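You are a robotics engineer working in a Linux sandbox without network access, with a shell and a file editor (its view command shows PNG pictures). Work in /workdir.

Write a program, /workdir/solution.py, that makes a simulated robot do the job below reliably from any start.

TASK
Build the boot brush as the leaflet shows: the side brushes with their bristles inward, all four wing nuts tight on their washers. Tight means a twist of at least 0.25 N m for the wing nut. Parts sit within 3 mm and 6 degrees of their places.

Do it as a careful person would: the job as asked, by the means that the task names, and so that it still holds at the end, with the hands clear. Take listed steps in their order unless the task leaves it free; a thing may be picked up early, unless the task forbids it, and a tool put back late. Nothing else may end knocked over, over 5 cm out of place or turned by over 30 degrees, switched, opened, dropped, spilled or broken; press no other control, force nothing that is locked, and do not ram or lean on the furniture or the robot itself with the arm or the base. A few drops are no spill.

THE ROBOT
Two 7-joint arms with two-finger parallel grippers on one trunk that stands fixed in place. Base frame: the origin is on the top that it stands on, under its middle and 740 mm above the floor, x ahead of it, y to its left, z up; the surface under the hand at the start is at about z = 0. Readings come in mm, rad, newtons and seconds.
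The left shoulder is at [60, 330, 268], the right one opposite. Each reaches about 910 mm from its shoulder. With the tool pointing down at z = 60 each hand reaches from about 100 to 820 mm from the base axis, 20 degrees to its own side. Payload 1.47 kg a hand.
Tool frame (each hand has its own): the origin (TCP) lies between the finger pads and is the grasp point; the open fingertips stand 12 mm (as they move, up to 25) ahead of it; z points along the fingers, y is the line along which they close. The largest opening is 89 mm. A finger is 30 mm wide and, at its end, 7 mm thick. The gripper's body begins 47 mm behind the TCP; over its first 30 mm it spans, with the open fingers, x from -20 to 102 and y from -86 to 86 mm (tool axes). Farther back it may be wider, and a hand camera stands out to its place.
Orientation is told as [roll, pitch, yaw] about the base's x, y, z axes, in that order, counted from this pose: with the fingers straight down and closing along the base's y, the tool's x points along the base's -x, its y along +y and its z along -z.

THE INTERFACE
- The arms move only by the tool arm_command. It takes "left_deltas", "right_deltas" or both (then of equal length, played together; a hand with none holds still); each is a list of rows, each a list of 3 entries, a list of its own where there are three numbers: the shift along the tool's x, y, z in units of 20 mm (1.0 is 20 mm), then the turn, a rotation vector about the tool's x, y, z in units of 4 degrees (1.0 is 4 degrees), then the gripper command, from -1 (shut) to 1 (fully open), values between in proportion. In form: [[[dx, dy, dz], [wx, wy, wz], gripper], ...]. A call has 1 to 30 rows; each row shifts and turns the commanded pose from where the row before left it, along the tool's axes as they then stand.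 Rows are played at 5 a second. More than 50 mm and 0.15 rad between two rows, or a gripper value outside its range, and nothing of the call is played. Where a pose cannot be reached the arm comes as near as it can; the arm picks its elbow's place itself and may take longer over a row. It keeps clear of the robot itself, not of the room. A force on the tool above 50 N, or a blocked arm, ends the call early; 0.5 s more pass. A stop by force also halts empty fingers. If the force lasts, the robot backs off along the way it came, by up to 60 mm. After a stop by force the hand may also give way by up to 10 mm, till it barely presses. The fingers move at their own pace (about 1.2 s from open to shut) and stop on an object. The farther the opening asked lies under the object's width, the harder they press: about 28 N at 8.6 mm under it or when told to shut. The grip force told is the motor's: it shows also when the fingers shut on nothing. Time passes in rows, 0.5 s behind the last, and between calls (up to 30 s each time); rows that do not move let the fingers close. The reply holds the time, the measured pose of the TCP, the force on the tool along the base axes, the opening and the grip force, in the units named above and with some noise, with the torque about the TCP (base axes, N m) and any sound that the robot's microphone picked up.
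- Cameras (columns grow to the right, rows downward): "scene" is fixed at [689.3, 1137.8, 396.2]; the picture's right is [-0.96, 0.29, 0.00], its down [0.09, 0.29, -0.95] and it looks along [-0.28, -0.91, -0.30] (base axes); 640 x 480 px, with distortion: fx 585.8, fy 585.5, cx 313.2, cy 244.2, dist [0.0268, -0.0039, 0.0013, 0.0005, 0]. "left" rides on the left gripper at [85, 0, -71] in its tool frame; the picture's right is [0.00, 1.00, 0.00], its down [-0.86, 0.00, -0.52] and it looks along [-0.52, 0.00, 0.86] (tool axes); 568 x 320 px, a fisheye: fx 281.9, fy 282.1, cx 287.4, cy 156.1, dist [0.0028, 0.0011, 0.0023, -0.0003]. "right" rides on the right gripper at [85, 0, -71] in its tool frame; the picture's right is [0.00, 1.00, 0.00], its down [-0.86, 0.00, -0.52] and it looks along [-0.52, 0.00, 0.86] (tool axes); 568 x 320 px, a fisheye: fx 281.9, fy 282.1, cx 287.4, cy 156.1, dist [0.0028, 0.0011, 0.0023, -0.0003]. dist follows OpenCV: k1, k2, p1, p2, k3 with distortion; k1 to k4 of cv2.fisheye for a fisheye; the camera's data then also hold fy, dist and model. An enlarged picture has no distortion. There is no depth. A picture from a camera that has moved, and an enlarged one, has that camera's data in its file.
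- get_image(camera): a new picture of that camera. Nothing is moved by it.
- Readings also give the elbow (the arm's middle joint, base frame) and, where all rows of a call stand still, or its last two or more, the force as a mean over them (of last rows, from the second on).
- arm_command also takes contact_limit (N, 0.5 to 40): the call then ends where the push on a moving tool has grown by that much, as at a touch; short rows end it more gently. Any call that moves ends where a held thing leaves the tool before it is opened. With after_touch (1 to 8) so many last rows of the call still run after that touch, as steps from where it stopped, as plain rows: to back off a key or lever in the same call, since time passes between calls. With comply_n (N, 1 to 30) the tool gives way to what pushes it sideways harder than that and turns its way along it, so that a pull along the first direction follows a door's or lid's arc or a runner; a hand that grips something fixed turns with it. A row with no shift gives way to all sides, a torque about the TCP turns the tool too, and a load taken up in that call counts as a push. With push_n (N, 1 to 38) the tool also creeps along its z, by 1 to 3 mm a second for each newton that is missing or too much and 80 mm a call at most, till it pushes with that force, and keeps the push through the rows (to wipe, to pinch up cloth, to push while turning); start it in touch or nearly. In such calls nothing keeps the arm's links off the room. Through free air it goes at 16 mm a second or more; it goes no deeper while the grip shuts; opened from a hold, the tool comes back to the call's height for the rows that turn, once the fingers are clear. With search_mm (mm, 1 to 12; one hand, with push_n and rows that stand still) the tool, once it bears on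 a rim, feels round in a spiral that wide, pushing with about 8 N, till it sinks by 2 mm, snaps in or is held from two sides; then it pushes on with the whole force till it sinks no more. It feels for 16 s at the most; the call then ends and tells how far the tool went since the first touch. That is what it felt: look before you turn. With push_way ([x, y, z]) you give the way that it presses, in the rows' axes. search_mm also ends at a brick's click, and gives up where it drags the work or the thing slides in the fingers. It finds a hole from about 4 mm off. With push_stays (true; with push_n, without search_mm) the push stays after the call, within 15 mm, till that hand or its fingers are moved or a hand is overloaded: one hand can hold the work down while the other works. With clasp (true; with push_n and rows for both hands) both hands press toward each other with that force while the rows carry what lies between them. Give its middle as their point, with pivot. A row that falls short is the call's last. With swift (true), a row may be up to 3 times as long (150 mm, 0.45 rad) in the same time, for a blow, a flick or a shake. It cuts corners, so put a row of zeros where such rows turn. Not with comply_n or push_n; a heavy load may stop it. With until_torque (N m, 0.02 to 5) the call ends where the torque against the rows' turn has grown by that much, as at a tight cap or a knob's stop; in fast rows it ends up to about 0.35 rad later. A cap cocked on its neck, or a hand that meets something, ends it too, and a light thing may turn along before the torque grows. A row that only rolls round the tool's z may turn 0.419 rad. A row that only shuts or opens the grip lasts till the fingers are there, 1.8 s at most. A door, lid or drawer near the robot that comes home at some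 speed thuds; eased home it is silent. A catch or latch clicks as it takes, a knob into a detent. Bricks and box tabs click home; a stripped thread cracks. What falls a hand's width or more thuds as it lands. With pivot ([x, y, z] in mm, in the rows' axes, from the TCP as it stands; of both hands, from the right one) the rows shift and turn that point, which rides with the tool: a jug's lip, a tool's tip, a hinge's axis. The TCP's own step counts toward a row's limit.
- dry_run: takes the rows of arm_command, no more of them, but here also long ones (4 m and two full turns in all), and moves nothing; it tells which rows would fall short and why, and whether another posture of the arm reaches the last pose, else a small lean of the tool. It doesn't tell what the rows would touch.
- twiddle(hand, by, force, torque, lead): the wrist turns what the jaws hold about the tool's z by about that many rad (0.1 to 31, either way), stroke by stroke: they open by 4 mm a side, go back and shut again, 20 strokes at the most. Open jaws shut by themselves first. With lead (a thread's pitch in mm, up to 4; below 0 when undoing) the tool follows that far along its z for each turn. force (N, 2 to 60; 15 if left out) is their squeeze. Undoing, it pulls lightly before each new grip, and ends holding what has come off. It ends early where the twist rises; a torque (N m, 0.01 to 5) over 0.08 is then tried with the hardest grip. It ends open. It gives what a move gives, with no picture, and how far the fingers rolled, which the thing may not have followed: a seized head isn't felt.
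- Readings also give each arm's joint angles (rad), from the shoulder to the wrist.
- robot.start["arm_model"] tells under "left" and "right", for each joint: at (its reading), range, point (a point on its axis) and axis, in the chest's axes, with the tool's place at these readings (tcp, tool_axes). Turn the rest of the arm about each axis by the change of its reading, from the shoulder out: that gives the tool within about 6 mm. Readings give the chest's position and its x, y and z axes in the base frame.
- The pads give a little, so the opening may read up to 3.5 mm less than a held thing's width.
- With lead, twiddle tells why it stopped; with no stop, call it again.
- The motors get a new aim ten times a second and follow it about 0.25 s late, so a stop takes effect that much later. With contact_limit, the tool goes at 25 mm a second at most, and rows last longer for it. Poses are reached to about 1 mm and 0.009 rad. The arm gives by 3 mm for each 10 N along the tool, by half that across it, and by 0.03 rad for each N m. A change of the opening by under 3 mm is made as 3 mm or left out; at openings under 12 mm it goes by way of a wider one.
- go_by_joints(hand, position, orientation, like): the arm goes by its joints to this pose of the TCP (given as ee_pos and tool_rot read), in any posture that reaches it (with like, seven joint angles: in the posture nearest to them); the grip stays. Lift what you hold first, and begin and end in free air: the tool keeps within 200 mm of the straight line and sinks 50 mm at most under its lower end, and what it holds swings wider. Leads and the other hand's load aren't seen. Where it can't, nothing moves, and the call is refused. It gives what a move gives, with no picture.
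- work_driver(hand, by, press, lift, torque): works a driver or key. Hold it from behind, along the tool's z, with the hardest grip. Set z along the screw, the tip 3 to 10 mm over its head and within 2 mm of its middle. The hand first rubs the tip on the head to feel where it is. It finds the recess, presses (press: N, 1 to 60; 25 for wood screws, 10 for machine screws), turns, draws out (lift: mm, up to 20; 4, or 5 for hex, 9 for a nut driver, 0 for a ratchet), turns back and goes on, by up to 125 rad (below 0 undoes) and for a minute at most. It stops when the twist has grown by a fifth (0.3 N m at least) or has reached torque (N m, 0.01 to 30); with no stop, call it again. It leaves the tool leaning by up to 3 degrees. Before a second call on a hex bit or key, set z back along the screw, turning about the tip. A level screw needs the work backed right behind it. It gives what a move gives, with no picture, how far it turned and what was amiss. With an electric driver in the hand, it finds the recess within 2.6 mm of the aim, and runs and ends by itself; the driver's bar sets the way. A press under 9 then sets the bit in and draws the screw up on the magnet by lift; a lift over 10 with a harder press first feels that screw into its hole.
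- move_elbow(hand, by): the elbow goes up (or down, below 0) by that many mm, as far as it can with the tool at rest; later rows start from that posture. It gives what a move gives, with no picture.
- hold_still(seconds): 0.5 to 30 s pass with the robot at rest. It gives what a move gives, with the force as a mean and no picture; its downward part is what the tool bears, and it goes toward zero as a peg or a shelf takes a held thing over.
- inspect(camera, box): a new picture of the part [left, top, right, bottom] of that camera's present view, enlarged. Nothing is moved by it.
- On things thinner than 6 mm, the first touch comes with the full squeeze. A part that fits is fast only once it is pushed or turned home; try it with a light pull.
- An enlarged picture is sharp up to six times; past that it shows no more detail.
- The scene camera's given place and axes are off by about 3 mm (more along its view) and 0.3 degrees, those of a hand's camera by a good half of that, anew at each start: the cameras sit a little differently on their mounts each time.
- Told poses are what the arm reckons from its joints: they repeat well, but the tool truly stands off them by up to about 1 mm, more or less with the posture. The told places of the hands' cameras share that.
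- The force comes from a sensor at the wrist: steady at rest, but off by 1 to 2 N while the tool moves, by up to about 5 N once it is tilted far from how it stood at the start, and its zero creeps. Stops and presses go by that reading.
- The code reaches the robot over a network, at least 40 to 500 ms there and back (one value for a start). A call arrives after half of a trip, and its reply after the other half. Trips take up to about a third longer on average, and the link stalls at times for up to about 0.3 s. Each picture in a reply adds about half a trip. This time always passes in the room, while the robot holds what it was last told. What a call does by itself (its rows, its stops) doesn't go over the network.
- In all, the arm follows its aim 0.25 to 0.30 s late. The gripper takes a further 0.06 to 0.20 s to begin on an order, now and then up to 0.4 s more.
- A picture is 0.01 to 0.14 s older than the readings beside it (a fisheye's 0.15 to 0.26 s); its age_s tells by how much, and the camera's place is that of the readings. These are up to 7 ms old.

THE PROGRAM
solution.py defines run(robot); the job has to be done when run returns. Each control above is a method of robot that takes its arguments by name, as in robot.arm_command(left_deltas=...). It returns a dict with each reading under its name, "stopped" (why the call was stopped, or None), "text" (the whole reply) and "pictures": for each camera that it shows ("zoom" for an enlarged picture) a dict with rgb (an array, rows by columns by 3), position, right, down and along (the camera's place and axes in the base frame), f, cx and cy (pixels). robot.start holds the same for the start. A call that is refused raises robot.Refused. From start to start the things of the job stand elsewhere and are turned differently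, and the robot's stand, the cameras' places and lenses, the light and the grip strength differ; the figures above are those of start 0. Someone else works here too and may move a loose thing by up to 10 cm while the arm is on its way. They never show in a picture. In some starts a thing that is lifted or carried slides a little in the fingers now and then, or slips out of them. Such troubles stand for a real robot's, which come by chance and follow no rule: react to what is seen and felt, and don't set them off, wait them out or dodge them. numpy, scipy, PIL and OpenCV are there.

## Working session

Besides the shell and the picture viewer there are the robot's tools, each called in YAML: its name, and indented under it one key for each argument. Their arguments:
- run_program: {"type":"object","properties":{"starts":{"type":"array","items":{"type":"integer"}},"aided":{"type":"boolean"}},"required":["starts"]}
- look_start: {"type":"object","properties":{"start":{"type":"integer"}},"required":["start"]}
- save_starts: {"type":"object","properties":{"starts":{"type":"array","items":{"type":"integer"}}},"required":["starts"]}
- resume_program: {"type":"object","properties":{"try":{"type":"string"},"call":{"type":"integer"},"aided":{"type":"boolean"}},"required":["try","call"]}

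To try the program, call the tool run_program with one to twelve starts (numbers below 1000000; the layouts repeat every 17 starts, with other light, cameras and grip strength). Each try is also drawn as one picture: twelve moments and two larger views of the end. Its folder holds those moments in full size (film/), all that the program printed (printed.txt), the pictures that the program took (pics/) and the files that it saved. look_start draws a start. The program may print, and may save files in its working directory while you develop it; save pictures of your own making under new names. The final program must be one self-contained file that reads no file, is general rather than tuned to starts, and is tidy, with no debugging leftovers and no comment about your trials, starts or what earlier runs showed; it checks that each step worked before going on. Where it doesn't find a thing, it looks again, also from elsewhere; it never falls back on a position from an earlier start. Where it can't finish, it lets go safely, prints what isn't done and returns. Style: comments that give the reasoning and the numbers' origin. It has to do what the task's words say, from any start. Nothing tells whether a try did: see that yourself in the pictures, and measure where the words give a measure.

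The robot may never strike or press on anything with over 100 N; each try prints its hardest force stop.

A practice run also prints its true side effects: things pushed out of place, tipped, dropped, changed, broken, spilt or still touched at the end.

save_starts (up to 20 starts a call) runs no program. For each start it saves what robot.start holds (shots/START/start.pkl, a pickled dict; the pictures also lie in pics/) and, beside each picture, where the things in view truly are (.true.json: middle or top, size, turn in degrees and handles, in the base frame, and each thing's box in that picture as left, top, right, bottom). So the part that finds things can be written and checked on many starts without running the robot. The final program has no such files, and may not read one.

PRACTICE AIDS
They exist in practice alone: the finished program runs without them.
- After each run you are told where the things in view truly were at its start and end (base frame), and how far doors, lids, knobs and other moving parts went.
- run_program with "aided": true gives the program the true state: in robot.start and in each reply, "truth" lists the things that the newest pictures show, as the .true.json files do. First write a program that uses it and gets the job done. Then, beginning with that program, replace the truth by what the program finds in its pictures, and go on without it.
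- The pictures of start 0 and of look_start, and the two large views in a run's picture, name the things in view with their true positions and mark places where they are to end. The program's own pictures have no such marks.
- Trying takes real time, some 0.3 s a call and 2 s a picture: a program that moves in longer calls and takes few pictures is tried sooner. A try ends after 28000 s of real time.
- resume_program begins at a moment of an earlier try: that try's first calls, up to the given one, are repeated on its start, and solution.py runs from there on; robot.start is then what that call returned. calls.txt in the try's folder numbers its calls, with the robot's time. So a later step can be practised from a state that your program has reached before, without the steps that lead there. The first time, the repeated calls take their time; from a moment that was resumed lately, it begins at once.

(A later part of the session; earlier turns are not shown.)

run_program:
  starts: [55,57,62,63]

```text
start 55: the program ran to its end; ended at 2799 s after 1473 calls; force stops 0; side effects: none; picture: runs/034_start55/film.png
truly, at the start (base frame, mm): boot brush base middle [383.0, 227.0, 66.0], turned -134.0 degrees; sole brush middle [471.0, 430.0, 22.0], turned -114.0 degrees; mud scraper middle [568.0, 449.0, 20.0], turned -134.0 degrees; side brush middle [731.0, 261.0, 25.0], turned 19.0 degrees; sole brush middle [238.0, 114.0, 22.0], turned -136.0 degrees; mud scraper middle [186.0, 64.0, 20.0], turned -132.0 degrees; side brush middle [357.0, -43.0, 25.0], turned 39.0 degrees; green spacer middle [592.0, 271.0, 18.0], turned -159.0 degrees; thick washer middle [575.0, 580.0, 4.0], turned -113.0 degrees; green spacer middle [648.0,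 389.0, 18.0], turned -152.0 degrees; thick washer middle [645.0, 515.0, 4.0], turned -160.0 degrees; green spacer middle [313.0, 47.0, 18.0], turned -132.0 degrees; thick washer middle [137.0, 219.0, 4.0], turned -129.0 degrees; green spacer middle [257.0, -6.0, 18.0], turned -135.0 degrees; thick washer middle [92.0, 64.0, 4.0], turned -107.0 degrees; wing nut middle [654.0, 462.0, 11.0], turned -120.0 degrees
truly, at the end (base frame, mm): boot brush base middle [398.0, 210.0, 66.0], turned -135.0 degrees; sole brush middle [372.0, 185.0, 44.0], turned -135.0 degrees; mud scraper middle [327.0, 141.0, 42.0], turned -136.0 degrees; side brush middle [453.0, 155.0, 83.0], turned 44.0 degrees; sole brush middle [423.0, 236.0, 44.0], turned -136.0 degrees; mud scraper middle [469.0, 281.0, 42.0], turned -136.0 degrees; side brush middle [344.0, 266.0, 83.0], turned -136.0 degrees; green spacer middle [531.0, 211.0, 40.0], turned 164.0 degrees; thick washer middle [396.0, 78.0, 112.0], turned -174.0 degrees; green spacer middle [402.0, 342.0, 40.0], turned -101.0 degrees; thick washer middle [531.0, 211.0, 112.0], turned 95.0 degrees; green spacer middle [395.0, 78.0, 40.0], turned -104.0 degrees; thick washer middle [266.0, 210.0, 112.0], turned -100.0 degrees; green spacer middle [266.0, 209.0, 40.0], turned -113.0 degrees; thick washer middle [402.0, 342.0, 112.0], turned 11.0 degrees; wing nut middle [531.0, 211.0, 127.0], turned -161.0 degrees
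Trying again: the fingers did not close on the spacer.
Trying again: the side brush is not seen in the hand as it was taken.
Trying again: the base is not where it was.
Trying again: the base is not where it was.
Trying again: the base is not where it was.
Trying again: the base is not where it was.
Trying again: the base is not where it was.
Trying again: the base is not where it was.
Trying again: the base is not where it was.
Trying again: the base is not where it was.
Trying again: the base is not where it was.
Trying again: the base is not where it was.
Trying again: the base is not where it was.
Trying again: the base is not where it was.
Trying again: the base is not where it was.
Trying again: the base is not where it was.
Trying again: the base is not where it was.
Stopped: too many tries at a wing nut have failed.
Not done: 1 x wing nut to fit, 1 x wing nut to tighten.

start 57: the program ran to its end; ended at 2851 s after 1479 calls; force stops 0; side effects: none; picture: runs/034_start57/film.png
truly, at the start (base frame, mm): boot brush base middle [373.0, 255.0, 66.0], turned -131.0 degrees; sole brush middle [504.0, 412.0, 22.0], turned -140.0 degrees; mud scraper middle [541.0, 484.0, 20.0], turned -137.0 degrees; side brush middle [734.0, 287.0, 25.0], turned 37.0 degrees; sole brush middle [237.0, 111.0, 22.0], turned -130.0 degrees; mud scraper middle [156.0, 90.0, 20.0], turned -135.0 degrees; side brush middle [375.0, -28.0, 25.0], turned 52.0 degrees; green spacer middle [559.0, 221.0, 18.0], turned -119.0 degrees; thick washer middle [463.0, 580.0, 4.0], turned -148.0 degrees; green spacer middle [626.0, 301.0, 18.0], turned -145.0 degrees; thick washer middle [531.0, 558.0, 4.0], turned -118.0 degrees; green spacer middle [341.0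, 43.0, 18.0], turned -140.0 degrees; thick washer middle [45.0, 121.0, 4.0], turned -112.0 degrees; green spacer middle [299.0, 23.0, 18.0], turned -127.0 degrees; thick washer middle [157.0, -34.0, 4.0], turned -130.0 degrees; wing nut middle [657.0, 439.0, 11.0], turned -150.0 degrees
truly, at the end (base frame, mm): boot brush base middle [373.0, 255.0, 66.0], turned -131.0 degrees; sole brush middle [350.0, 228.0, 44.0], turned -131.0 degrees; mud scraper middle [308.0, 179.0, 42.0], turned -131.0 degrees; side brush middle [432.0, 205.0, 83.0], turned 49.0 degrees; sole brush middle [397.0, 282.0, 44.0], turned -131.0 degrees; mud scraper middle [438.0, 330.0, 42.0], turned -131.0 degrees; side brush middle [315.0, 306.0, 83.0], turned -131.0 degrees; green spacer middle [505.0, 267.0, 40.0], turned -147.0 degrees; thick washer middle [505.0, 266.0, 112.0], turned 156.0 degrees; green spacer middle [380.0, 123.0, 40.0], turned 180.0 degrees; thick washer middle [380.0, 123.0, 112.0], turned -170.0 degrees; green spacer middle [366.0, 387.0, 40.0], turned -91.0 degrees; thick washer middle [366.0, 387.0, 112.0], turned -49.0 degrees; green spacer middle [241.0, 244.0, 40.0], turned -110.0 degrees; thick washer middle [240.0, 244.0, 112.0], turned -5.0 degrees; wing nut middle [659.0, 434.0, 11.0], turned -146.0 degrees
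Trying again: the washer is not seen in the hand as it was taken.
Trying again: the washer is not seen in the hand as it was taken.
Trying again: the washer is not seen in the hand as it was taken.
Trying again: the base is not where it was.
Trying again: the base is not where it was.
Trying again: the base is not where it was.
Trying again: the base is not where it was.
Trying again: the base is not where it was.
Trying again: the base is not where it was.
Trying again: the base is not where it was.
Trying again: the base is not where it was.
Trying again: the base is not where it was.
Trying again: the base is not where it was.
Trying again: the wing nut is not seen in the hand as it was taken.
Trying again: the base is not where it was.
Trying again: the wing nut is not seen in the hand as it was taken.
Trying again: the base is not where it was.
Trying again: the wing nut is not seen in the hand as it was taken.
Stopped: too many tries at a wing nut have failed.
Not done: 1 x wing nut to fit, 1 x wing nut to tighten.

start 62: the program ran to its end; ended at 2910 s after 1378 calls; force stops 0; side effects: none; picture: runs/034_start62/film.png
truly, at the start (base frame, mm): boot brush base middle [394.0, 241.0, 66.0], turned -136.0 degrees; sole brush middle [517.0, 392.0, 22.0], turned -144.0 degrees; mud scraper middle [554.0, 466.0, 20.0], turned -140.0 degrees; side brush middle [634.0, 219.0, 25.0], turned 48.0 degrees; sole brush middle [196.0, 142.0, 22.0], turned -132.0 degrees; mud scraper middle [146.0, 100.0, 20.0], turned -137.0 degrees; side brush middle [388.0, -27.0, 25.0], turned 39.0 degrees; green spacer middle [597.0, 321.0, 18.0], turned -153.0 degrees; thick washer middle [542.0, 575.0, 4.0], turned -141.0 degrees; green spacer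 middle [643.0, 387.0, 18.0], turned -143.0 degrees; thick washer middle [461.0, 517.0, 4.0], turned -127.0 degrees; green spacer middle [321.0, 35.0, 18.0], turned -132.0 degrees; thick washer middle [122.0, 217.0, 4.0], turned -124.0 degrees; green spacer middle [282.0, -12.0, 18.0], turned -106.0 degrees; thick washer middle [128.0, 0.0, 4.0], turned -138.0 degrees; wing nut middle [728.0, 366.0, 11.0], turned -134.0 degrees
truly, at the end (base frame, mm): boot brush base middle [394.0, 241.0, 66.0], turned -136.0 degrees; sole brush middle [369.0, 215.0, 44.0], turned -136.0 degrees; mud scraper middle [324.0, 171.0, 42.0], turned -135.0 degrees; side brush middle [450.0, 186.0, 83.0], turned 44.0 degrees; sole brush middle [420.0, 267.0, 44.0], turned -136.0 degrees; mud scraper middle [466.0, 310.0, 42.0], turned -135.0 degrees; side brush middle [340.0, 297.0, 83.0], turned -136.0 degrees; green spacer middle [398.0, 373.0, 40.0], turned -113.0 degrees; thick washer middle [528.0, 241.0, 112.0], turned 158.0 degrees; green spacer middle [527.0, 241.0, 40.0], turned -178.0 degrees; thick washer middle [392.0, 108.0, 112.0], turned 65.0 degrees; green spacer middle [391.0, 109.0, 40.0], turned -130.0 degrees; thick washer middle [262.0, 241.0, 112.0], turned -96.0 degrees; green spacer middle [262.0, 240.0, 40.0], turned -84.0 degrees; thick washer middle [398.0, 373.0, 112.0], turned -64.0 degrees; wing nut middle [527.0, 242.0, 127.0], turned -162.0 degrees
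Trying again: the base is not where it was.
Trying again: the base is not where it was.
Trying again: the base is not where it was.
Trying again: the base is not where it was.
Trying again: the base is not where it was.
Trying again: the base is not where it was.
Trying again: the base is not where it was.
Trying again: the base is not where it was.
Trying again: the base is not where it was.
Trying again: the base is not where it was.
The boot brush is built and its wing nuts are tight.

start 63: the program ran to its end; ended at 2829 s after 1449 calls; force stops 0; side effects: none; picture: runs/034_start63/film.png
truly, at the start (base frame, mm): boot brush base middle [395.0, 249.0, 66.0], turned -139.0 degrees; sole brush middle [507.0, 423.0, 22.0], turned -130.0 degrees; mud scraper middle [586.0, 449.0, 20.0], turned -136.0 degrees; side brush middle [690.0, 314.0, 25.0], turned 45.0 degrees; sole brush middle [194.0, 167.0, 22.0], turned -139.0 degrees; mud scraper middle [184.0, 62.0, 20.0], turned -137.0 degrees; side brush middle [372.0, -86.0, 25.0], turned 72.0 degrees; green spacer middle [595.0, 202.0, 18.0], turned -101.0 degrees; thick washer middle [494.0, 554.0, 4.0], turned -116.0 degrees; green spacer middle [607.0, 341.0, 18.0], turned -115.0 degrees; thick washer middle [625.0, 509.0, 4.0], turned -146.0 degrees; green spacer middle [284.0, 73.0, 18.0], turned -162.0 degrees; thick washer middle [70.0, 165.0, 4.0], turned -105.0 degrees; green spacer middle [319.0, 42.0, 18.0], turned -107.0 degrees; thick washer middle [102.0, 20.0, 4.0], turned -138.0 degrees; wing nut middle [691.0, 467.0, 11.0], turned -145.0 degrees
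truly, at the end (base frame, mm): boot brush base middle [395.0, 249.0, 66.0], turned -139.0 degrees; sole brush middle [367.0, 225.0, 44.0], turned -139.0 degrees; mud scraper middle [320.0, 183.0, 42.0], turned -139.0 degrees; side brush middle [343.0, 308.0, 83.0], turned -139.0 degrees; sole brush middle [423.0, 272.0, 44.0], turned -139.0 degrees; mud scraper middle [471.0, 314.0, 42.0], turned -139.0 degrees; side brush middle [445.0, 189.0, 83.0], turned 41.0 degrees; green spacer middle [262.0, 256.0, 40.0], turned -163.0 degrees; thick washer middle [406.0, 382.0, 112.0], turned -120.0 degrees; green spacer middle [406.0, 381.0, 40.0], turned -63.0 degrees; thick washer middle [384.0, 116.0, 112.0], turned 165.0 degrees; green spacer middle [527.0, 241.0, 40.0], turned -155.0 degrees; thick washer middle [527.0, 241.0, 112.0], turned -47.0 degrees; green spacer middle [383.0, 117.0, 40.0], turned -109.0 degrees; thick washer middle [263.0, 257.0, 112.0], turned -142.0 degrees; wing nut middle [407.0, 381.0, 127.0], turned -137.0 degrees
Trying again: the base is not where it was.
Trying again: the base is not where it was.
Trying again: the base is not where it was.
Trying again: the base is not where it was.
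Trying again: the base is not where it was.
Trying again: the base is not where it was.
Trying again: the base is not where it was.
Trying again: the base is not where it was.
Trying again: the base is not where it was.
Trying again: the base is not where it was.
Trying again: the base is not where it was.
Trying again: the base is not where it was.
Trying again: the base is not where it was.
Trying again: the base is not where it was.
Trying again: the base is not where it was.
Stopped: too many tries at a wing nut have failed.
Not done: 1 x wing nut to fit, 1 x wing nut to tighten.
```

```bash
cd /workdir && for s in 55 57 62 63; do echo == $s; grep -E "=====|PRINT|fit sight|  base " runs/034_start$s/trace.txt | awk '/===== side/{on=1} on' | sed -E 's/ +/ /g; s/worth [-0-9.]* g/g/; s/Trying again: //' | awk '/fit sight/{printf " |%s %s %s",$5,$6,$(NF-2); next} / base \[/{printf " B%s%s",$4,$5; next} /PRINT/{printf " !%s %s",$5,$6; next} {printf "\n%s",$0}' | cut -c1-230 | head -24; echo; done
```

```text
== 55

[342 550s] ===== side brush pick [745. 266. 42.] wind 204 tilt 27 g [14.94 14.5 41.55] 4.875 0 seat [ 0. -92.] wind 246 worth 10.0 |#48 base 1.00 !side brush B[398.31210.68]
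[405 653s] ===== side brush pick [346. -52. 42.] wind 92 tilt 27 g [-14.94 14.5 41.55] 4.875 0 seat [ 0. 92.] wind 235 worth 10.0 |#54 base 1.00
[446 720s] ===== side brush pick [745. 266. 41.] wind 204 tilt 27 g [14.94 14.5 41.55] 4.875 0 seat [ 0. -92.] wind 247 worth 10.0 |#58 base 0.98
[481 775s] ===== washer pick [573. 581. 31.] wind 184 tilt 25 g [ 1.67 0. 30.72] 18.125 0 seat [-95. -92.] wind 186 worth 10.0 |#62 base 0.91 |#62 stud 1.00
[515 827s] ===== washer pick [644. 513. 31.] wind 238 tilt 25 g [ 1.67 0. 30.72] 18.125 0 seat [ 95. -92.] wind 164 worth 10.0 |#66 base [0.18 |#66 stud 1.00
[550 882s] ===== washer pick [137. 218. 31.] wind 176 tilt -25 g [-1.67 0. 30.72] 18.125 0 seat [-95. 92.] wind 180 worth 10.0 |#70 base [0.27 |#70 stud [0.96
[584 934s] ===== washer pick [92. 64. 28.] wind 173 tilt 0 g [ 0. 0. 27.75] 0.0 0 seat [95. 92.] wind 207 worth 10.0 |#74 base [0.35 |#74 stud 1.00
[619 987s] ===== wing nut pick [131. -31. 27.] wind 258 tilt -0 g [ 0. 0. 26.83] 25.0 0 seat [-95. 92.] wind 180 worth 10.0 |#78 base 1.00 |#78 stud 1.00
[746 1221s] ===== wing nut pick [648. 464. 30.] wind 140 tilt 15 g [ 0. 6.3 29.88] 26.875 0 seat [ 95. -92.] wind 179 worth 10.0 |#83 base 0.99 |#83 stud 1.00 |#84 base 0.98 |#84 stud 1.00
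[890 1498s] ===== wing nut pick [222. -66. 30.] wind 193 tilt -15 g [-0. -6.3 29.88] 26.875 0 seat [95. 92.] wind 177 worth 10.0 |#89 base 0.94 |#89 stud 1.00
[1021 1738s] ===== wing nut pick [565. 338. 31.] wind 217 tilt 25 g [ 1.69 0. 30.76] 18.125 0 seat [-95. -92.] wind 171 worth 8.1 |#94 base [0.23 |#94 stud 0.00 !base is B[398.67210.09]
[1052 1809s] ===== wing nut pick [568. 342. 31.] wind 46 tilt 25 g [ 1.69 0. 30.76] 18.125 0 seat [-95. -92.] wind 171 worth 8.1 |#99 base 1.00 |#99 stud 0.00 !base is B[398.94210.13]
[1083 1884s] ===== wing nut pick [568. 339. 31.] wind 225 tilt 25 g [ 1.69 0. 30.76] 18.125 0 seat [-95. -92.] wind 171 worth 8.1 |#104 base 1.00 |#104 stud 0.00 !base is B[398.22210.35]
[1114 1953s] ===== wing nut pick [569. 342. 31.] wind 46 tilt 25 g [ 1.69 0. 30.76] 18.125 0 seat [-95. -92.] wind 171 worth 8.1 |#109 base 1.00 |#109 stud 0.00 !base is B[398.59210.66]
[1143 2026s] ===== wing nut pick [569. 341. 31.] wind 44 tilt 25 g [ 1.69 0. 30.76] 18.125 0 seat [-95. -92.] wind 171 worth 8.1 |#114 base 1.00 |#114 stud 0.00 !base is B[398.35210.
[1177 2108s] ===== wing nut pick [566. 339. 31.] wind 226 tilt 25 g [ 1.69 0. 30.76] 18.125 0 seat [-95. -92.] wind 171 worth 8.1 |#119 base 1.00 |#119 stud 0.00 !base is B[398.59210.55]
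[1206 2178s] ===== wing nut pick [569. 341. 31.] wind 45 tilt 25 g [ 1.69 0. 30.76] 18.125 0 seat [-95. -92.] wind 171 worth 8.1 |#124 base 1.00 |#124 stud 0.00 !base is B[398.13210.41]
[1235 2249s] ===== wing nut pick [566. 339. 31.] wind 225 tilt 25 g [ 1.69 0. 30.76] 18.125 0 seat [-95. -92.] wind 171 worth 8.1 |#129 base 1.00 |#129 stud 0.00 !base is B[398.53210.44]
[1266 2317s] ===== wing nut pick [569. 341. 31.] wind 45 tilt 25 g [ 1.69 0. 30.76] 18.125 0 seat [-95. -92.] wind 171 worth 8.1 |#134 base [0.23 |#134 stud 0.00 !base is B[398.4210.65]
[1297 2390s] ===== wing nut pick [567. 339. 31.] wind 226 tilt 25 g [ 1.69 0. 30.76] 18.125 0 seat [-95. -92.] wind 171 worth 8.1 |#139 base [0.23 |#139 stud 0.00 !base is B[398.63210.07]
[1326 2457s] ===== wing nut pick [567. 340. 31.] wind 224 tilt 25 g [ 1.69 0. 30.76] 18.125 0 seat [-95. -92.] wind 171 worth 8.1 |#144 base [0.23 |#144 stud 0.00 !base is B[398.19210.33]
[1357 2527s] ===== wing nut pick [569. 343. 31.] wind 46 tilt 25 g [ 1.69 0. 30.76] 18.125 0 seat [-95. -92.] wind 171 worth 8.1 |#149 base 1.00 |#149 stud 0.00 !base is B[398.6210.04]
[1388 2598s] ===== wing nut pick [566. 342. 31.] wind 225 tilt 25 g [ 1.69 0. 30.76] 18.125 0 seat [-95. -92.] wind 171 worth 8.1 |#154 base [0.23 |#154 stud 0.00 !base is B[398.76210.56]

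== 57

[322 518s] ===== side brush pick [745. 296. 42.] wind 220 tilt 27 g [14.94 14.5 41.55] 4.875 0 seat [ 0. -92.] wind 246 worth 10.0 |#45 base 1.00
[359 577s] ===== side brush pick [385. -16. 42.] wind 279 tilt 27 g [14.94 14.5 41.55] 4.875 0 seat [ 0. 92.] wind 58 worth 9.6 |#49 base 1.00
[393 632s] ===== washer pick [529. 558. 31.] wind 184 tilt 25 g [ 1.67 0. 30.72] 18.125 0 seat [-95. -92.] wind 187 worth 10.0 |#53 base [0.16 |#53 stud 1.00
[429 689s] ===== washer pick [460. 579. 31.] wind 178 tilt 25 g [ 1.67 0. 30.72] 18.125 0 seat [ 95. -92.] wind 162 worth 10.0 |#57 base 0.97 |#57 stud 1.00
[471 746s] ===== washer pick [ 44. 119. 31.] wind 199 tilt -25 g [-1.67 0. 30.72] 18.125 0 seat [-95. 92.] wind 180 worth 10.0 !washer is B[373.5254.94]
[502 815s] ===== washer pick [159. -34. 31.] wind 240 tilt -25 g [-1.67 0. 30.72] 18.125 0 seat [-95. 92.] wind 180 worth 10.0 !washer is B[373.06254.76]
[536 881s] ===== washer pick [ 44. 120. 31.] wind 124 tilt -25 g [-1.67 0. 30.72] 18.125 0 seat [-95. 92.] wind 180 worth 10.0 !washer is B[373.34254.54]
[567 957s] ===== washer pick [157. -36. 31.] wind 105 tilt -25 g [-1.67 0. 30.72] 18.125 0 seat [-95. 92.] wind 180 worth 10.0 |#76 base 1.00 |#76 stud 0.96
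[601 1016s] ===== washer pick [ 46. 120. 28.] wind 244 tilt 0 g [ 0. 0. 27.75] 0.0 0 seat [95. 92.] wind 204 worth 10.0 |#80 base [0.37 |#80 stud 1.00
[635 1070s] ===== wing nut pick [200. -2. 27.] wind 220 tilt 0 g [ 0. 0. 26.83] 25.0 0 seat [-95. 92.] wind 180 worth 10.0 |#84 base 0.99 |#84 stud 1.00
[764 1323s] ===== wing nut pick [108. -13. 30.] wind 240 tilt 15 g [ 0. 6.3 29.88] 26.875 0 seat [ 95. -92.] wind 177 worth 10.0 |#89 base 0.96 |#89 stud 1.00
[889 1580s] ===== wing nut pick [677. 378. 30.] wind 137 tilt -15 g [-0. -6.3 29.88] 26.875 0 seat [95. 92.] wind 174 worth 10.0 |#94 base 0.93 |#94 stud 0.94
[1015 1808s] ===== wing nut pick [654. 439. 31.] wind 194 tilt 25 g [ 1.69 0. 30.76] 18.125 0 seat [-95. -92.] wind 172 worth 8.1 |#99 base 0.98 |#99 stud 0.00 !base is B[372.48255.52]
[1046 1877s] ===== wing nut pick [654. 441. 31.] wind 200 tilt 25 g [ 1.69 0. 30.76] 18.125 0 seat [-95. -92.] wind 172 worth 8.1 |#104 base [0.24 |#104 stud 0.00 !base is B[372.52255.17]
[1075 1946s] ===== wing nut pick [653. 441. 31.] wind 199 tilt 25 g [ 1.69 0. 30.76] 18.125 0 seat [-95. -92.] wind 172 worth 8.1 |#109 base 0.97 |#109 stud 0.00 !base is B[372.78255.43]
[1106 2016s] ===== wing nut pick [653. 440. 31.] wind 201 tilt 25 g [ 1.69 0. 30.76] 18.125 0 seat [-95. -92.] wind 172 worth 8.1 |#114 base 0.97 |#114 stud 0.00 !base is B[372.18255.28]
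[1135 2084s] ===== wing nut pick [654. 439. 31.] wind 201 tilt 25 g [ 1.69 0. 30.76] 18.125 0 seat [-95. -92.] wind 172 worth 8.1 |#119 base 0.98 |#119 stud 0.00 !base is B[372.64254.89]
[1165 2152s] ===== wing nut pick [654. 436. 31.] wind 202 tilt 25 g [ 1.69 0. 30.76] 18.125 0 seat [-95. -92.] wind 172 worth 8.1 |#124 base [0.24 |#124 stud 0.00 !base is B[372.42255.48]
[1196 2221s] ===== wing nut pick [654. 435. 31.] wind 201 tilt 25 g [ 1.69 0. 30.76] 18.125 0 seat [-95. -92.] wind 172 worth 8.1 |#129 base 0.99 |#129 stud 0.00 !base is B[373.255.04]
[1226 2291s] ===== wing nut pick [655. 432. 31.] wind 203 tilt 25 g [ 1.69 0. 30.76] 18.125 0 seat [-95. -92.] wind 172 worth 8.1 |#134 base 0.99 |#134 stud 0.00 !base is B[372.79255.12]
[1257 2359s] ===== wing nut pick [655. 431. 31.] wind 202 tilt 25 g [ 1.69 0. 30.76] 18.125 0 seat [-95. -92.] wind 172 worth 8.1 |#139 base 0.98 |#139 stud 0.00 !base is B[372.88255.13]
[1288 2426s] ===== wing nut pick [657. 431. 31.] wind 204 tilt 25 g [ 1.69 0. 30.76] 18.125 0 seat [-95. -92.] wind 172 worth 8.1 |#144 base 0.95 |#144 stud 0.00 !base is B[372.52255.5
[1318 2494s] ===== wing nut pick [657. 429. 30.] wind 204 tilt -15 g [ 2.45 0. 29.82] 10.875 0 seat [-95. -92.] wind 172 worth 8.1 !wing nut B[372.21255.13]

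== 62

[317 583s] ===== side brush pick [644. 230. 42.] wind 238 tilt 27 g [14.94 14.5 41.55] 4.875 0 seat [ 0. -92.] wind 243 worth 10.0 |#45 base 1.00 |#46 base 1.00
[373 676s] ===== side brush pick [378. -37. 42.] wind 88 tilt 27 g [-14.94 14.5 41.55] 4.875 0 seat [ 0. 92.] wind 229 worth 10.0 |#50 base 1.00
[413 752s] ===== washer pick [459. 516. 31.] wind 185 tilt 25 g [ 1.67 0. 30.72] 18.125 0 seat [-95. -92.] wind 183 worth 10.0 |#54 base 1.00 |#54 stud 1.00
[448 812s] ===== washer pick [541. 574. 31.] wind 183 tilt 25 g [ 1.67 0. 30.72] 18.125 0 seat [ 95. -92.] wind 160 worth 10.0 |#58 base 1.00 |#58 stud 1.00
[480 870s] ===== washer pick [123. 216. 31.] wind 181 tilt -25 g [-1.67 0. 30.72] 18.125 0 seat [-95. 92.] wind 173 worth 10.0 |#62 base 1.00 |#62 stud 1.00
[515 932s] ===== washer pick [127. 0. 28.] wind 214 tilt -0 g [ 0. 0. 27.75] 0.0 0 seat [95. 92.] wind 202 worth 10.0 |#66 base 1.00 |#66 stud 1.00
[549 992s] ===== wing nut pick [247. 46. 27.] wind 251 tilt -0 g [ 0. 0. 26.83] 25.0 0 seat [-95. -92.] wind 183 worth 10.0 |#70 base 0.96 |#70 stud 0.92
[677 1251s] ===== wing nut pick [724. 371. 30.] wind 133 tilt 15 g [ 0. 6.3 29.88] 26.875 0 seat [ 95. -92.] wind 175 worth 10.0 |#75 base [0.25 |#75 stud 1.00
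[806 1537s] ===== wing nut pick [173. -19. 30.] wind 199 tilt -15 g [-0. -6.3 29.88] 26.875 0 seat [-95. 92.] wind 173 worth 10.0 |#80 base 0.99 |#80 stud 1.00
[939 1811s] ===== wing nut pick [761. 318. 31.] wind 255 tilt 25 g [ 1.69 0. 30.76] 18.125 0 seat [95. 92.] wind 217 worth 8.1 |#85 base 1.00 |#85 stud 0.00 !base is B[394.9241.29]
[970 1892s] ===== wing nut pick [763. 325. 31.] wind 255 tilt 25 g [ 1.69 0. 30.76] 18.125 0 seat [95. 92.] wind 217 worth 8.1 |#90 base 1.00 |#90 stud 0.00 !base is B[394.66241.05]
[1002 1978s] ===== wing nut pick [761. 329. 31.] wind 256 tilt 25 g [ 1.69 0. 30.76] 18.125 0 seat [95. 92.] wind 217 worth 8.1 |#95 base 1.00 |#95 stud 0.00 !base is B[394.67241.24]
[1034 2062s] ===== wing nut pick [762. 331. 31.] wind 255 tilt 25 g [ 1.69 0. 30.76] 18.125 0 seat [95. 92.] wind 217 worth 8.1 |#100 base 0.99 |#100 stud 0.00 !base is B[395.02241.11]
[1066 2147s] ===== wing nut pick [765. 337. 31.] wind 254 tilt 25 g [ 1.69 0. 30.76] 18.125 0 seat [95. 92.] wind 217 worth 8.1 |#105 base 1.00 |#105 stud 0.00 !base is B[394.86241.37]
[1097 2228s] ===== wing nut pick [767. 341. 31.] wind 254 tilt 25 g [ 1.69 0. 30.76] 18.125 0 seat [95. 92.] wind 217 worth 8.1 |#110 base 1.00 |#110 stud 0.00 !base is B[395.29241.52]
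[1128 2312s] ===== wing nut pick [768. 343. 31.] wind 253 tilt 25 g [ 1.69 0. 30.76] 18.125 0 seat [95. 92.] wind 217 worth 8.1 |#115 base [0.37 |#115 stud 0.00 !base is B[394.67241.24]
[1159 2391s] ===== wing nut pick [770. 343. 31.] wind 254 tilt 25 g [ 1.69 0. 30.76] 18.125 0 seat [95. 92.] wind 217 worth 8.1 |#120 base 1.00 |#120 stud 0.00 !base is B[395.241.09]
[1189 2470s] ===== wing nut pick [770. 348. 31.] wind 253 tilt 25 g [ 1.69 0. 30.76] 18.125 0 seat [95. 92.] wind 217 worth 8.1 |#125 base 1.00 |#125 stud 0.00 !base is B[395.28240.99]
[1220 2549s] ===== wing nut pick [767. 349. 31.] wind 253 tilt 25 g [ 1.69 0. 30.76] 18.125 0 seat [95. 92.] wind 217 worth 8.1 |#130 base 1.00 |#130 stud 0.00 !base is B[394.85241.2
[1251 2633s] ===== wing nut pick [771. 356. 30.] wind 71 tilt -15 g [ 2.45 0. 29.82] 10.875 0 seat [95. 92.] wind 217 worth 8.1 |#135 base 0.90 |#135 stud 0.94 !boot brush

== 63

[320 542s] ===== side brush pick [ 369. -100. 42.] wind 127 tilt 27 g [-14.94 14.5 41.55] 4.875 0 seat [ 0. -92.] wind 63 worth 9.6 |#45 base 1.00
[359 609s] ===== side brush pick [701. 325. 52.] wind 226 tilt 27 g [14.94 14.5 51.55] 5.875 0 seat [ 0. 92.] wind 48 worth 9.4 |#49 base 0.99
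[400 678s] ===== washer pick [623. 510. 31.] wind 177 tilt 25 g [ 1.67 0. 30.72] 18.125 0 seat [-95. -92.] wind 179 worth 10.0 |#53 base 0.95 |#53 stud 1.00
[434 738s] ===== washer pick [491. 553. 31.] wind 183 tilt 25 g [ 1.67 0. 30.72] 18.125 0 seat [95. 92.] wind 198 worth 10.0 |#57 base 1.00 |#57 stud 1.00
[481 793s] ===== washer pick [103. 19. 31.] wind 232 tilt -25 g [-1.67 0. 30.72] 18.125 0 seat [-95. 92.] wind 166 worth 10.0 |#61 base [0.29 |#61 stud 1.00
[516 853s] ===== washer pick [ 71. 168. 30.] wind 176 tilt -15 g [ 2.47 0. 29.77] 10.875 0 seat [ 95. -92.] wind 156 worth 10.0 |#65 base 0.90 |#65 stud [0.99
[550 909s] ===== wing nut pick [666. 381. 27.] wind 131 tilt 0 g [ 0. 0. 26.83] 25.0 0 seat [-95. -92.] wind 179 worth 10.0 |#69 base 0.84 |#69 stud 0.94
[680 1151s] ===== wing nut pick [687. 474. 30.] wind 114 tilt 15 g [ 0. 6.3 29.88] 26.875 0 seat [95. 92.] wind 183 worth 10.0 |#74 base 1.00 |#74 stud 1.00
[808 1416s] ===== wing nut pick [186. -81. 30.] wind 220 tilt -15 g [-0. -6.3 29.88] 26.875 0 seat [-95. 92.] wind 181 worth 10.0 |#79 base 0.98 |#79 stud 0.94 |#80 base 1.00 |#80 stud 1.00 |#81 base 0.99 |#81 stud [0.87 |#82 base
[998 1750s] ===== wing nut pick [238. -35. 31.] wind 140 tilt 25 g [ 1.69 0. 30.76] 18.125 0 seat [ 95. -92.] wind 141 worth 8.1 |#88 base 1.00 |#88 stud 0.00 !base is B[395.28249.23]
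[1028 1823s] ===== wing nut pick [241. -39. 31.] wind 319 tilt 25 g [ 1.69 0. 30.76] 18.125 0 seat [ 95. -92.] wind 141 worth 8.1 |#93 base 1.00 |#93 stud 0.00 !base is B[395.11249.02]
[1057 1897s] ===== wing nut pick [243. -37. 31.] wind 139 tilt 25 g [ 1.69 0. 30.76] 18.125 0 seat [ 95. -92.] wind 141 worth 8.1 |#98 base 1.00 |#98 stud 0.00 !base is B[395.07249.43]
[1087 1966s] ===== wing nut pick [241. -39. 31.] wind 317 tilt 25 g [ 1.69 0. 30.76] 18.125 0 seat [ 95. -92.] wind 141 worth 8.1 |#103 base 1.00 |#103 stud 0.00 !base is B[395.14248.9
[1118 2043s] ===== wing nut pick [242. -36. 31.] wind 138 tilt 25 g [ 1.69 0. 30.76] 18.125 0 seat [ 95. -92.] wind 141 worth 8.1 |#108 base 1.00 |#108 stud 0.00 !base is B[395.3249.07]
[1149 2112s] ===== wing nut pick [240. -40. 31.] wind 317 tilt 25 g [ 1.69 0. 30.76] 18.125 0 seat [ 95. -92.] wind 141 worth 8.1 |#113 base 1.00 |#113 stud 0.00 !base is B[394.91249.21]
[1181 2190s] ===== wing nut pick [241. -38. 31.] wind 138 tilt 25 g [ 1.69 0. 30.76] 18.125 0 seat [ 95. -92.] wind 141 worth 8.1 |#118 base 1.00 |#118 stud 0.00 !base is B[395.16249.08]
[1210 2257s] ===== wing nut pick [242. -41. 31.] wind 320 tilt 25 g [ 1.69 0. 30.76] 18.125 0 seat [ 95. -92.] wind 141 worth 8.1 |#123 base 1.00 |#123 stud 0.00 !base is B[395.21249.35]
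[1239 2330s] ===== wing nut pick [243. -39. 31.] wind 137 tilt 25 g [ 1.69 0. 30.76] 18.125 0 seat [ 95. -92.] wind 141 worth 8.1 |#128 base 1.00 |#128 stud 0.00 !base is B[395.35249.49]
[1270 2398s] ===== wing nut pick [242. -40. 31.] wind 319 tilt 25 g [ 1.69 0. 30.76] 18.125 0 seat [ 95. -92.] wind 141 worth 8.1 |#133 base 1.00 |#133 stud 0.00 !base is B[394.88249.69]
[1301 2473s] ===== wing nut pick [242. -37. 31.] wind 137 tilt 25 g [ 1.69 0. 30.76] 18.125 0 seat [ 95. -92.] wind 141 worth 8.1 |#138 base 1.00 |#138 stud 0.00 !base is B[395.14249.5
[1330 2540s] ===== wing nut pick [242. -40. 31.] wind 318 tilt 25 g [ 1.69 0. 30.76] 18.125 0 seat [ 95. -92.] wind 141 worth 8.1 |#143 base 1.00 |#143 stud 0.00 !base is B[394.56249.2
[1364 2620s] ===== wing nut pick [243. -37. 31.] wind 137 tilt 25 g [ 1.69 0. 30.76] 18.125 0 seat [ 95. -92.] wind 142 worth 8.1 |#148 base 0.99 |#148 stud 0.00 !base is B[395.41249.1
[1395 2689s] ===== wing nut pick [243. -41. 31.] wind 318 tilt 25 g [ 1.69 0. 30.76] 18.125 0 seat [ 95. -92.] wind 141 worth 8.1 |#153 base 1.00 |#153 stud 0.00 !base is B[394.99249.02]
```

```bash
cd /workdir && awk '/^\[342 /{on=1} /^\[405 /{on=0} on' runs/034_start55/trace.txt | sed -E 's/ +/ /g' | cut -c1-175; grep -B1 "not seen in the hand" runs/034_start57/trace.txt | grep fit
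```

```text
[342 550s] ===== side brush pick [745. 266. 42.] wind 204 tilt 27 worth 55.0 g [14.94 14.5 41.55] 4.875 0 seat [ 0. -92.] wind 246 worth 10.0
[345 561s] note #46 [('wing nut', 218, -61, 0.59)]
[347 565s] sink [46.6 4. ] False at [745.4 264.4 83.6] e [-0.65 1.44 1.24] [0.39 0.1 0.03] F [-0.1 0.2 -0.1] T [-0.01 -0.02 -0.01] op 67.5
[350 568s] settled [0.3 0.15 0.6 ] [-0.21 -0.19 0.18]
[351 571s] sink [43.4 4. ] False at [745.1 265.9 41.3] e [-0.58 0.91 1.01] [ 0.2 -0.25 -0. ] F [-0.1 0.2 -0.3] T [-0.01 -0.02 -0.01] op 67.5
[352 573s] grip 55.4 [-0.6 0.2 -0.3]
[353 573s] fit in_hand #47 side brush [-0.34 -0.64 1.42] [-0.52 0.12 0.16] 1.00 [0.93 0.94]
[354 575s] taken [-32.63 15.14 29.96] at [744.2 265.9 100.3] e [-1.79 0.61 1.51] [ 0.2 -0.07 -0. ] F [-0.2 0.1 -2.5] T [ 0.01 -0.06 -0.01] op 55.4 J [-0.12 0.66 0.28 1.65 -0.7
[356 580s] fit in_hand #48 side brush [ 0.41 -0.09 0.53] [ 0.01 -0.16 0.03] 1.00 [0.96 0.66]
[356 580s] fit sight #48 base [-0.5 0.68 -0. ] [-0. 0. -0.09] 1.00 [0.67 0.93]
[360 585s] settled [-0.1 -0.05 0.1 ] [-0.13 -0.09 0.14]
[361 586s] hold at [447.9 184.8 175.8] e [-2.24 1.91 0.76] [ 0.26 0.18 -0.01] F [-0.2 0.2 -2.5] T [ 0.02 -0.05 -0.02] op 55.4
[361 586s] ease from
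[362 587s] hold at [448. 185. 174.3] e [-2.18 1.85 1.12] [ 0.26 0.18 -0.01] F [-0.1 0.1 -2.3] T [ 0.03 -0.04 -0.01] op 55.4
[363 588s] hold at [448. 185.2 173.5] e [-1.91 1.67 0.88] [0.26 0.18 0. ] F [-0.1 0.1 -2.4] T [ 0.03 -0.04 -0.01] op 55.4
[364 590s] hold at [448.4 185. 172.3] e [-1.79 2.06 0.97] [0.08 0.19 0.12] F [ 0.3 -0.1 -2.1] T [ 0.04 -0.12 -0.07] op 55.4
[365 591s] hold at [448.2 184.3 171.2] e [-2.4 2.27 0.69] [ 0.2 0.01 -0.11] F [ 0.2 -0.4 -1.8] T [-0.06 -0.01 0.04] op 55.4
[366 592s] hold at [448.2 183.9 170.7] e [-2.41 2.37 0.14] [ 0.15 -0.1 -0.02] F [ 0.2 -0.2 -1.2] T [-0.13 0.02 0.04] op 55.4
[367 594s] hold at [448.5 184.5 169.4] e [-2.06 2.02 0.86] [ 0.16 0.18 -0.03] F [ 0.4 -0.6 -2.8] T [ 0. -0.08 0.08] op 55.4
[368 595s] hold at [448.5 184.6 168.4] e [-1.88 1.7 0.73] [0.08 0.19 0.12] F [ 0.3 -0.2 -2.4] T [ 0.02 -0.06 -0.01] op 55.4
[368 595s] ease 6.9 True
[369 597s] stop: stopped in row 6 (left hand): the force on the tool changed by as much []
[369 597s] sink [66.8 8. ] True at [448.6 184.5 149.7] e [ 0. -0. 0.] [-0. 0. 0.] F [ 0.1 -0.3 -2.2] T [ 0. -0.05 0.03] op 55.4
[369 597s] ease from
[370 598s] hold at [448.6 184.5 149.4] e [ 0.4 -0.15 -0.7 ] [-0.09 0.23 0.18] F [ 0. -0.3 -1.4] T [ 0.04 -0.13 -0.04] op 55.4
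[371 599s] hold at [448.7 184.8 148.1] e [ 0.51 -0.4 -0.17] [-0.07 -0.4 0.15] F [-0.3 0.2 -0.3] T [-0.18 0.08 -0.04] op 55.4
[372 600s] hold at [449. 184.5 147.1] e [0.31 0.04 0.25] [-0.11 -0.57 0.22] F [0.1 1.7 1.2] T [-0.29 0.18 -0.09] op 55.4
[373 602s] hold at [449. 184.4 147. ] e [-0.04 0.32 0.08] [-0.06 -0.57 0.12] F [0.2 1.6 1.2] T [-0.28 0.16 -0.07] op 55.4
[374 603s] hold at [448.9 184.4 147. ] e [-0.35 0.42 -0.18] [-0.02 -0.57 0.04] F [0.2 1.5 1.1] T [-0.26 0.16 -0.06] op 55.0
[375 604s] hold at [449. 184.8 146.9] e [-0.29 0.37 -0.17] [-0.05 -0.57 -0.12] F [-0.9 -0.8 0.4] T [-0.3 0.16 -0.03] op 55.0
[376 606s] hold at [449.2 184.7 146.9] e [ 0.19 0.53 -0.3 ] [ 0.02 -0.57 -0.03] F [-0.7 0.7 1.1] T [-0.28 0.18 -0.07] op 55.0
[377 607s] hold at [448.7 184.6 147. ] e [-0.09 0.42 -0.69] [-0.07 -0.35 -0.32] F [1.4 0.3 0.7] T [-0.27 0.07 0. ] op 55.0
[378 608s] hold at [448.7 184.7 146.2] e [-0.55 0.09 -0.29] [-0.14 -0.69 -0.18] F [-0.1 -1.7 0.7] T [-0.36 0.19 -0.01] op 55.0
[378 608s] ease 3 True
[379 609s] stop: stopped in row 3 (left hand): the force on the tool changed by as much []
[379 609s] sink [44.9 8. ] True at [449. 184.4 142.5] e [0. 0. 0.] [-0. 0. 0.] F [ 1.3 -1.8 -2.9] T [ 0.01 -0.12 -0.03] op 55.0
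[379 609s] ease from
[380 611s] hold at [449. 184.4 142.6] e [ 0.67 -0.63 -1.11] [-0.11 -0.11 -0.01] F [ 0. -0.6 -0.7] T [ 0.13 -0.24 0.04] op 55.0
[381 612s] hold at [449. 184.5 142.6] e [ 1.13 -0.88 -1.62] [-0.15 -0.11 0.08] F [-1.8 0.6 2.9] T [ 0.03 -0.1 -0.03] op 55.0
[382 613s] hold at [449. 184.5 142.5] e [ 1.08 -0.52 -1.06] [-0.15 -0.11 0.06] F [-1.8 0.8 3.1] T [ 0. -0.07 -0.06] op 55.0
[383 614s] hold at [448.9 184.5 142.5] e [ 0.95 -0.19 -0.59] [-0.12 -0.12 -0.1 ] F [ 2.9 0.1 -0.8] T [-0.12 0.01 -0.25] op 55.0
[384 616s] hold at [448.7 184.7 142.5] e [ 0.79 -1.05 -1.44] [-0.15 -0.12 -0.5 ] F [-0.5 0.3 2.7] T [-0.02 -0.09 0.35] op 55.0
[385 617s] hold at [448.7 184.6 142.4] e [ 0.56 -0.91 -1.04] [-0.26 -0. -0.04] F [-0.2 0.7 1.5] T [-0.07 -0.11 -0.09] op 55.0
[385 617s] ease 3 False
[386 618s] stop: stopped in row 2 (left hand): the force on the tool changed by as much []
[386 618s] sink [6.5 3. 0.8] True at [448.8 184.6 142.5] e [-0. 0. 0.] [-0. 0. -0.] F [ 1.9 -0.8 -3.8] T [ 0.02 -0.23 0. ] op 55.0
[388 620s] fit in_hand #49 side brush [ 0.3 -0.08 0.19] [-0.13 -0.34 -0.41] 0.30 [0.78 0.67]
[388 620s] PRINT Trying again: the side brush is not seen in the hand as it was taken.
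[392 635s] stop: stopped in row 11 (left hand): the force on the tool changed by as muc []
[392 635s] sink [50 4] True at [746.9 265.2 61.5] e [ 0. -0. -0.] [-0. 0. -0.] F [-0.8 0.3 0.2] T [-0.02 0.04 -0.02] op 56.2
[393 636s] stop: stopped in row 4 (left hand): the force on the tool changed by as much []
[393 636s] sink [14 3 1] True at [746.9 265.2 61.5] e [ 0. -0. -0.] [-0. 0. -0.] F [-0.4 0. -1.4] T [ 0.01 -0.03 -0.01] op 56.2
[399 646s] fit find_base #50 base [2.05 3.61 0. ] [ 0. -0. 0.74] 1.00 [0.65 0.89]
[399 646s] base [398.31 210.68] 44.6
[399 646s] note #50 [('wing nut', 218, -61, 0.59), ('side brush', 735, 247, 0.5)]
[402 653s] note #51 [('wing nut', 218, -61, 0.59), ('wing nut', 566, 340, 0.57), ('side brush', 735, 247, 0.5)]
[485 777s]   fit in_hand #61 washer [-1.14  0.02  0.64] [-0.    0.91 -0.  ] 0.69 [0.96 0.  ]
[515 846s]   fit in_hand #66 washer [-1.11 -0.01  0.59] [-0.    1.05  0.  ] 0.63 [0.98 0.  ]
[550 917s]   fit in_hand #71 washer [-1.15  0.08  0.69] [-0.    1.26 -0.  ] 0.60 [0.98 0.  ]
[1332 2526s]   fit in_hand #149 wing nut [-3.52 -0.17  3.25] [-0.   -3.8   0.26] 0.65 [0.94 0.01]
[1394 2664s]   fit in_hand #159 wing nut [-3.46 -0.11  3.27] [-0.   -5.58  0.33] 0.65 [0.94 0.01]
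[1470 2822s]   fit in_hand #170 wing nut [-1.37 -0.03  3.74] [-0.   -4.82  0.19] 0.68 [0.95 0.01]
```

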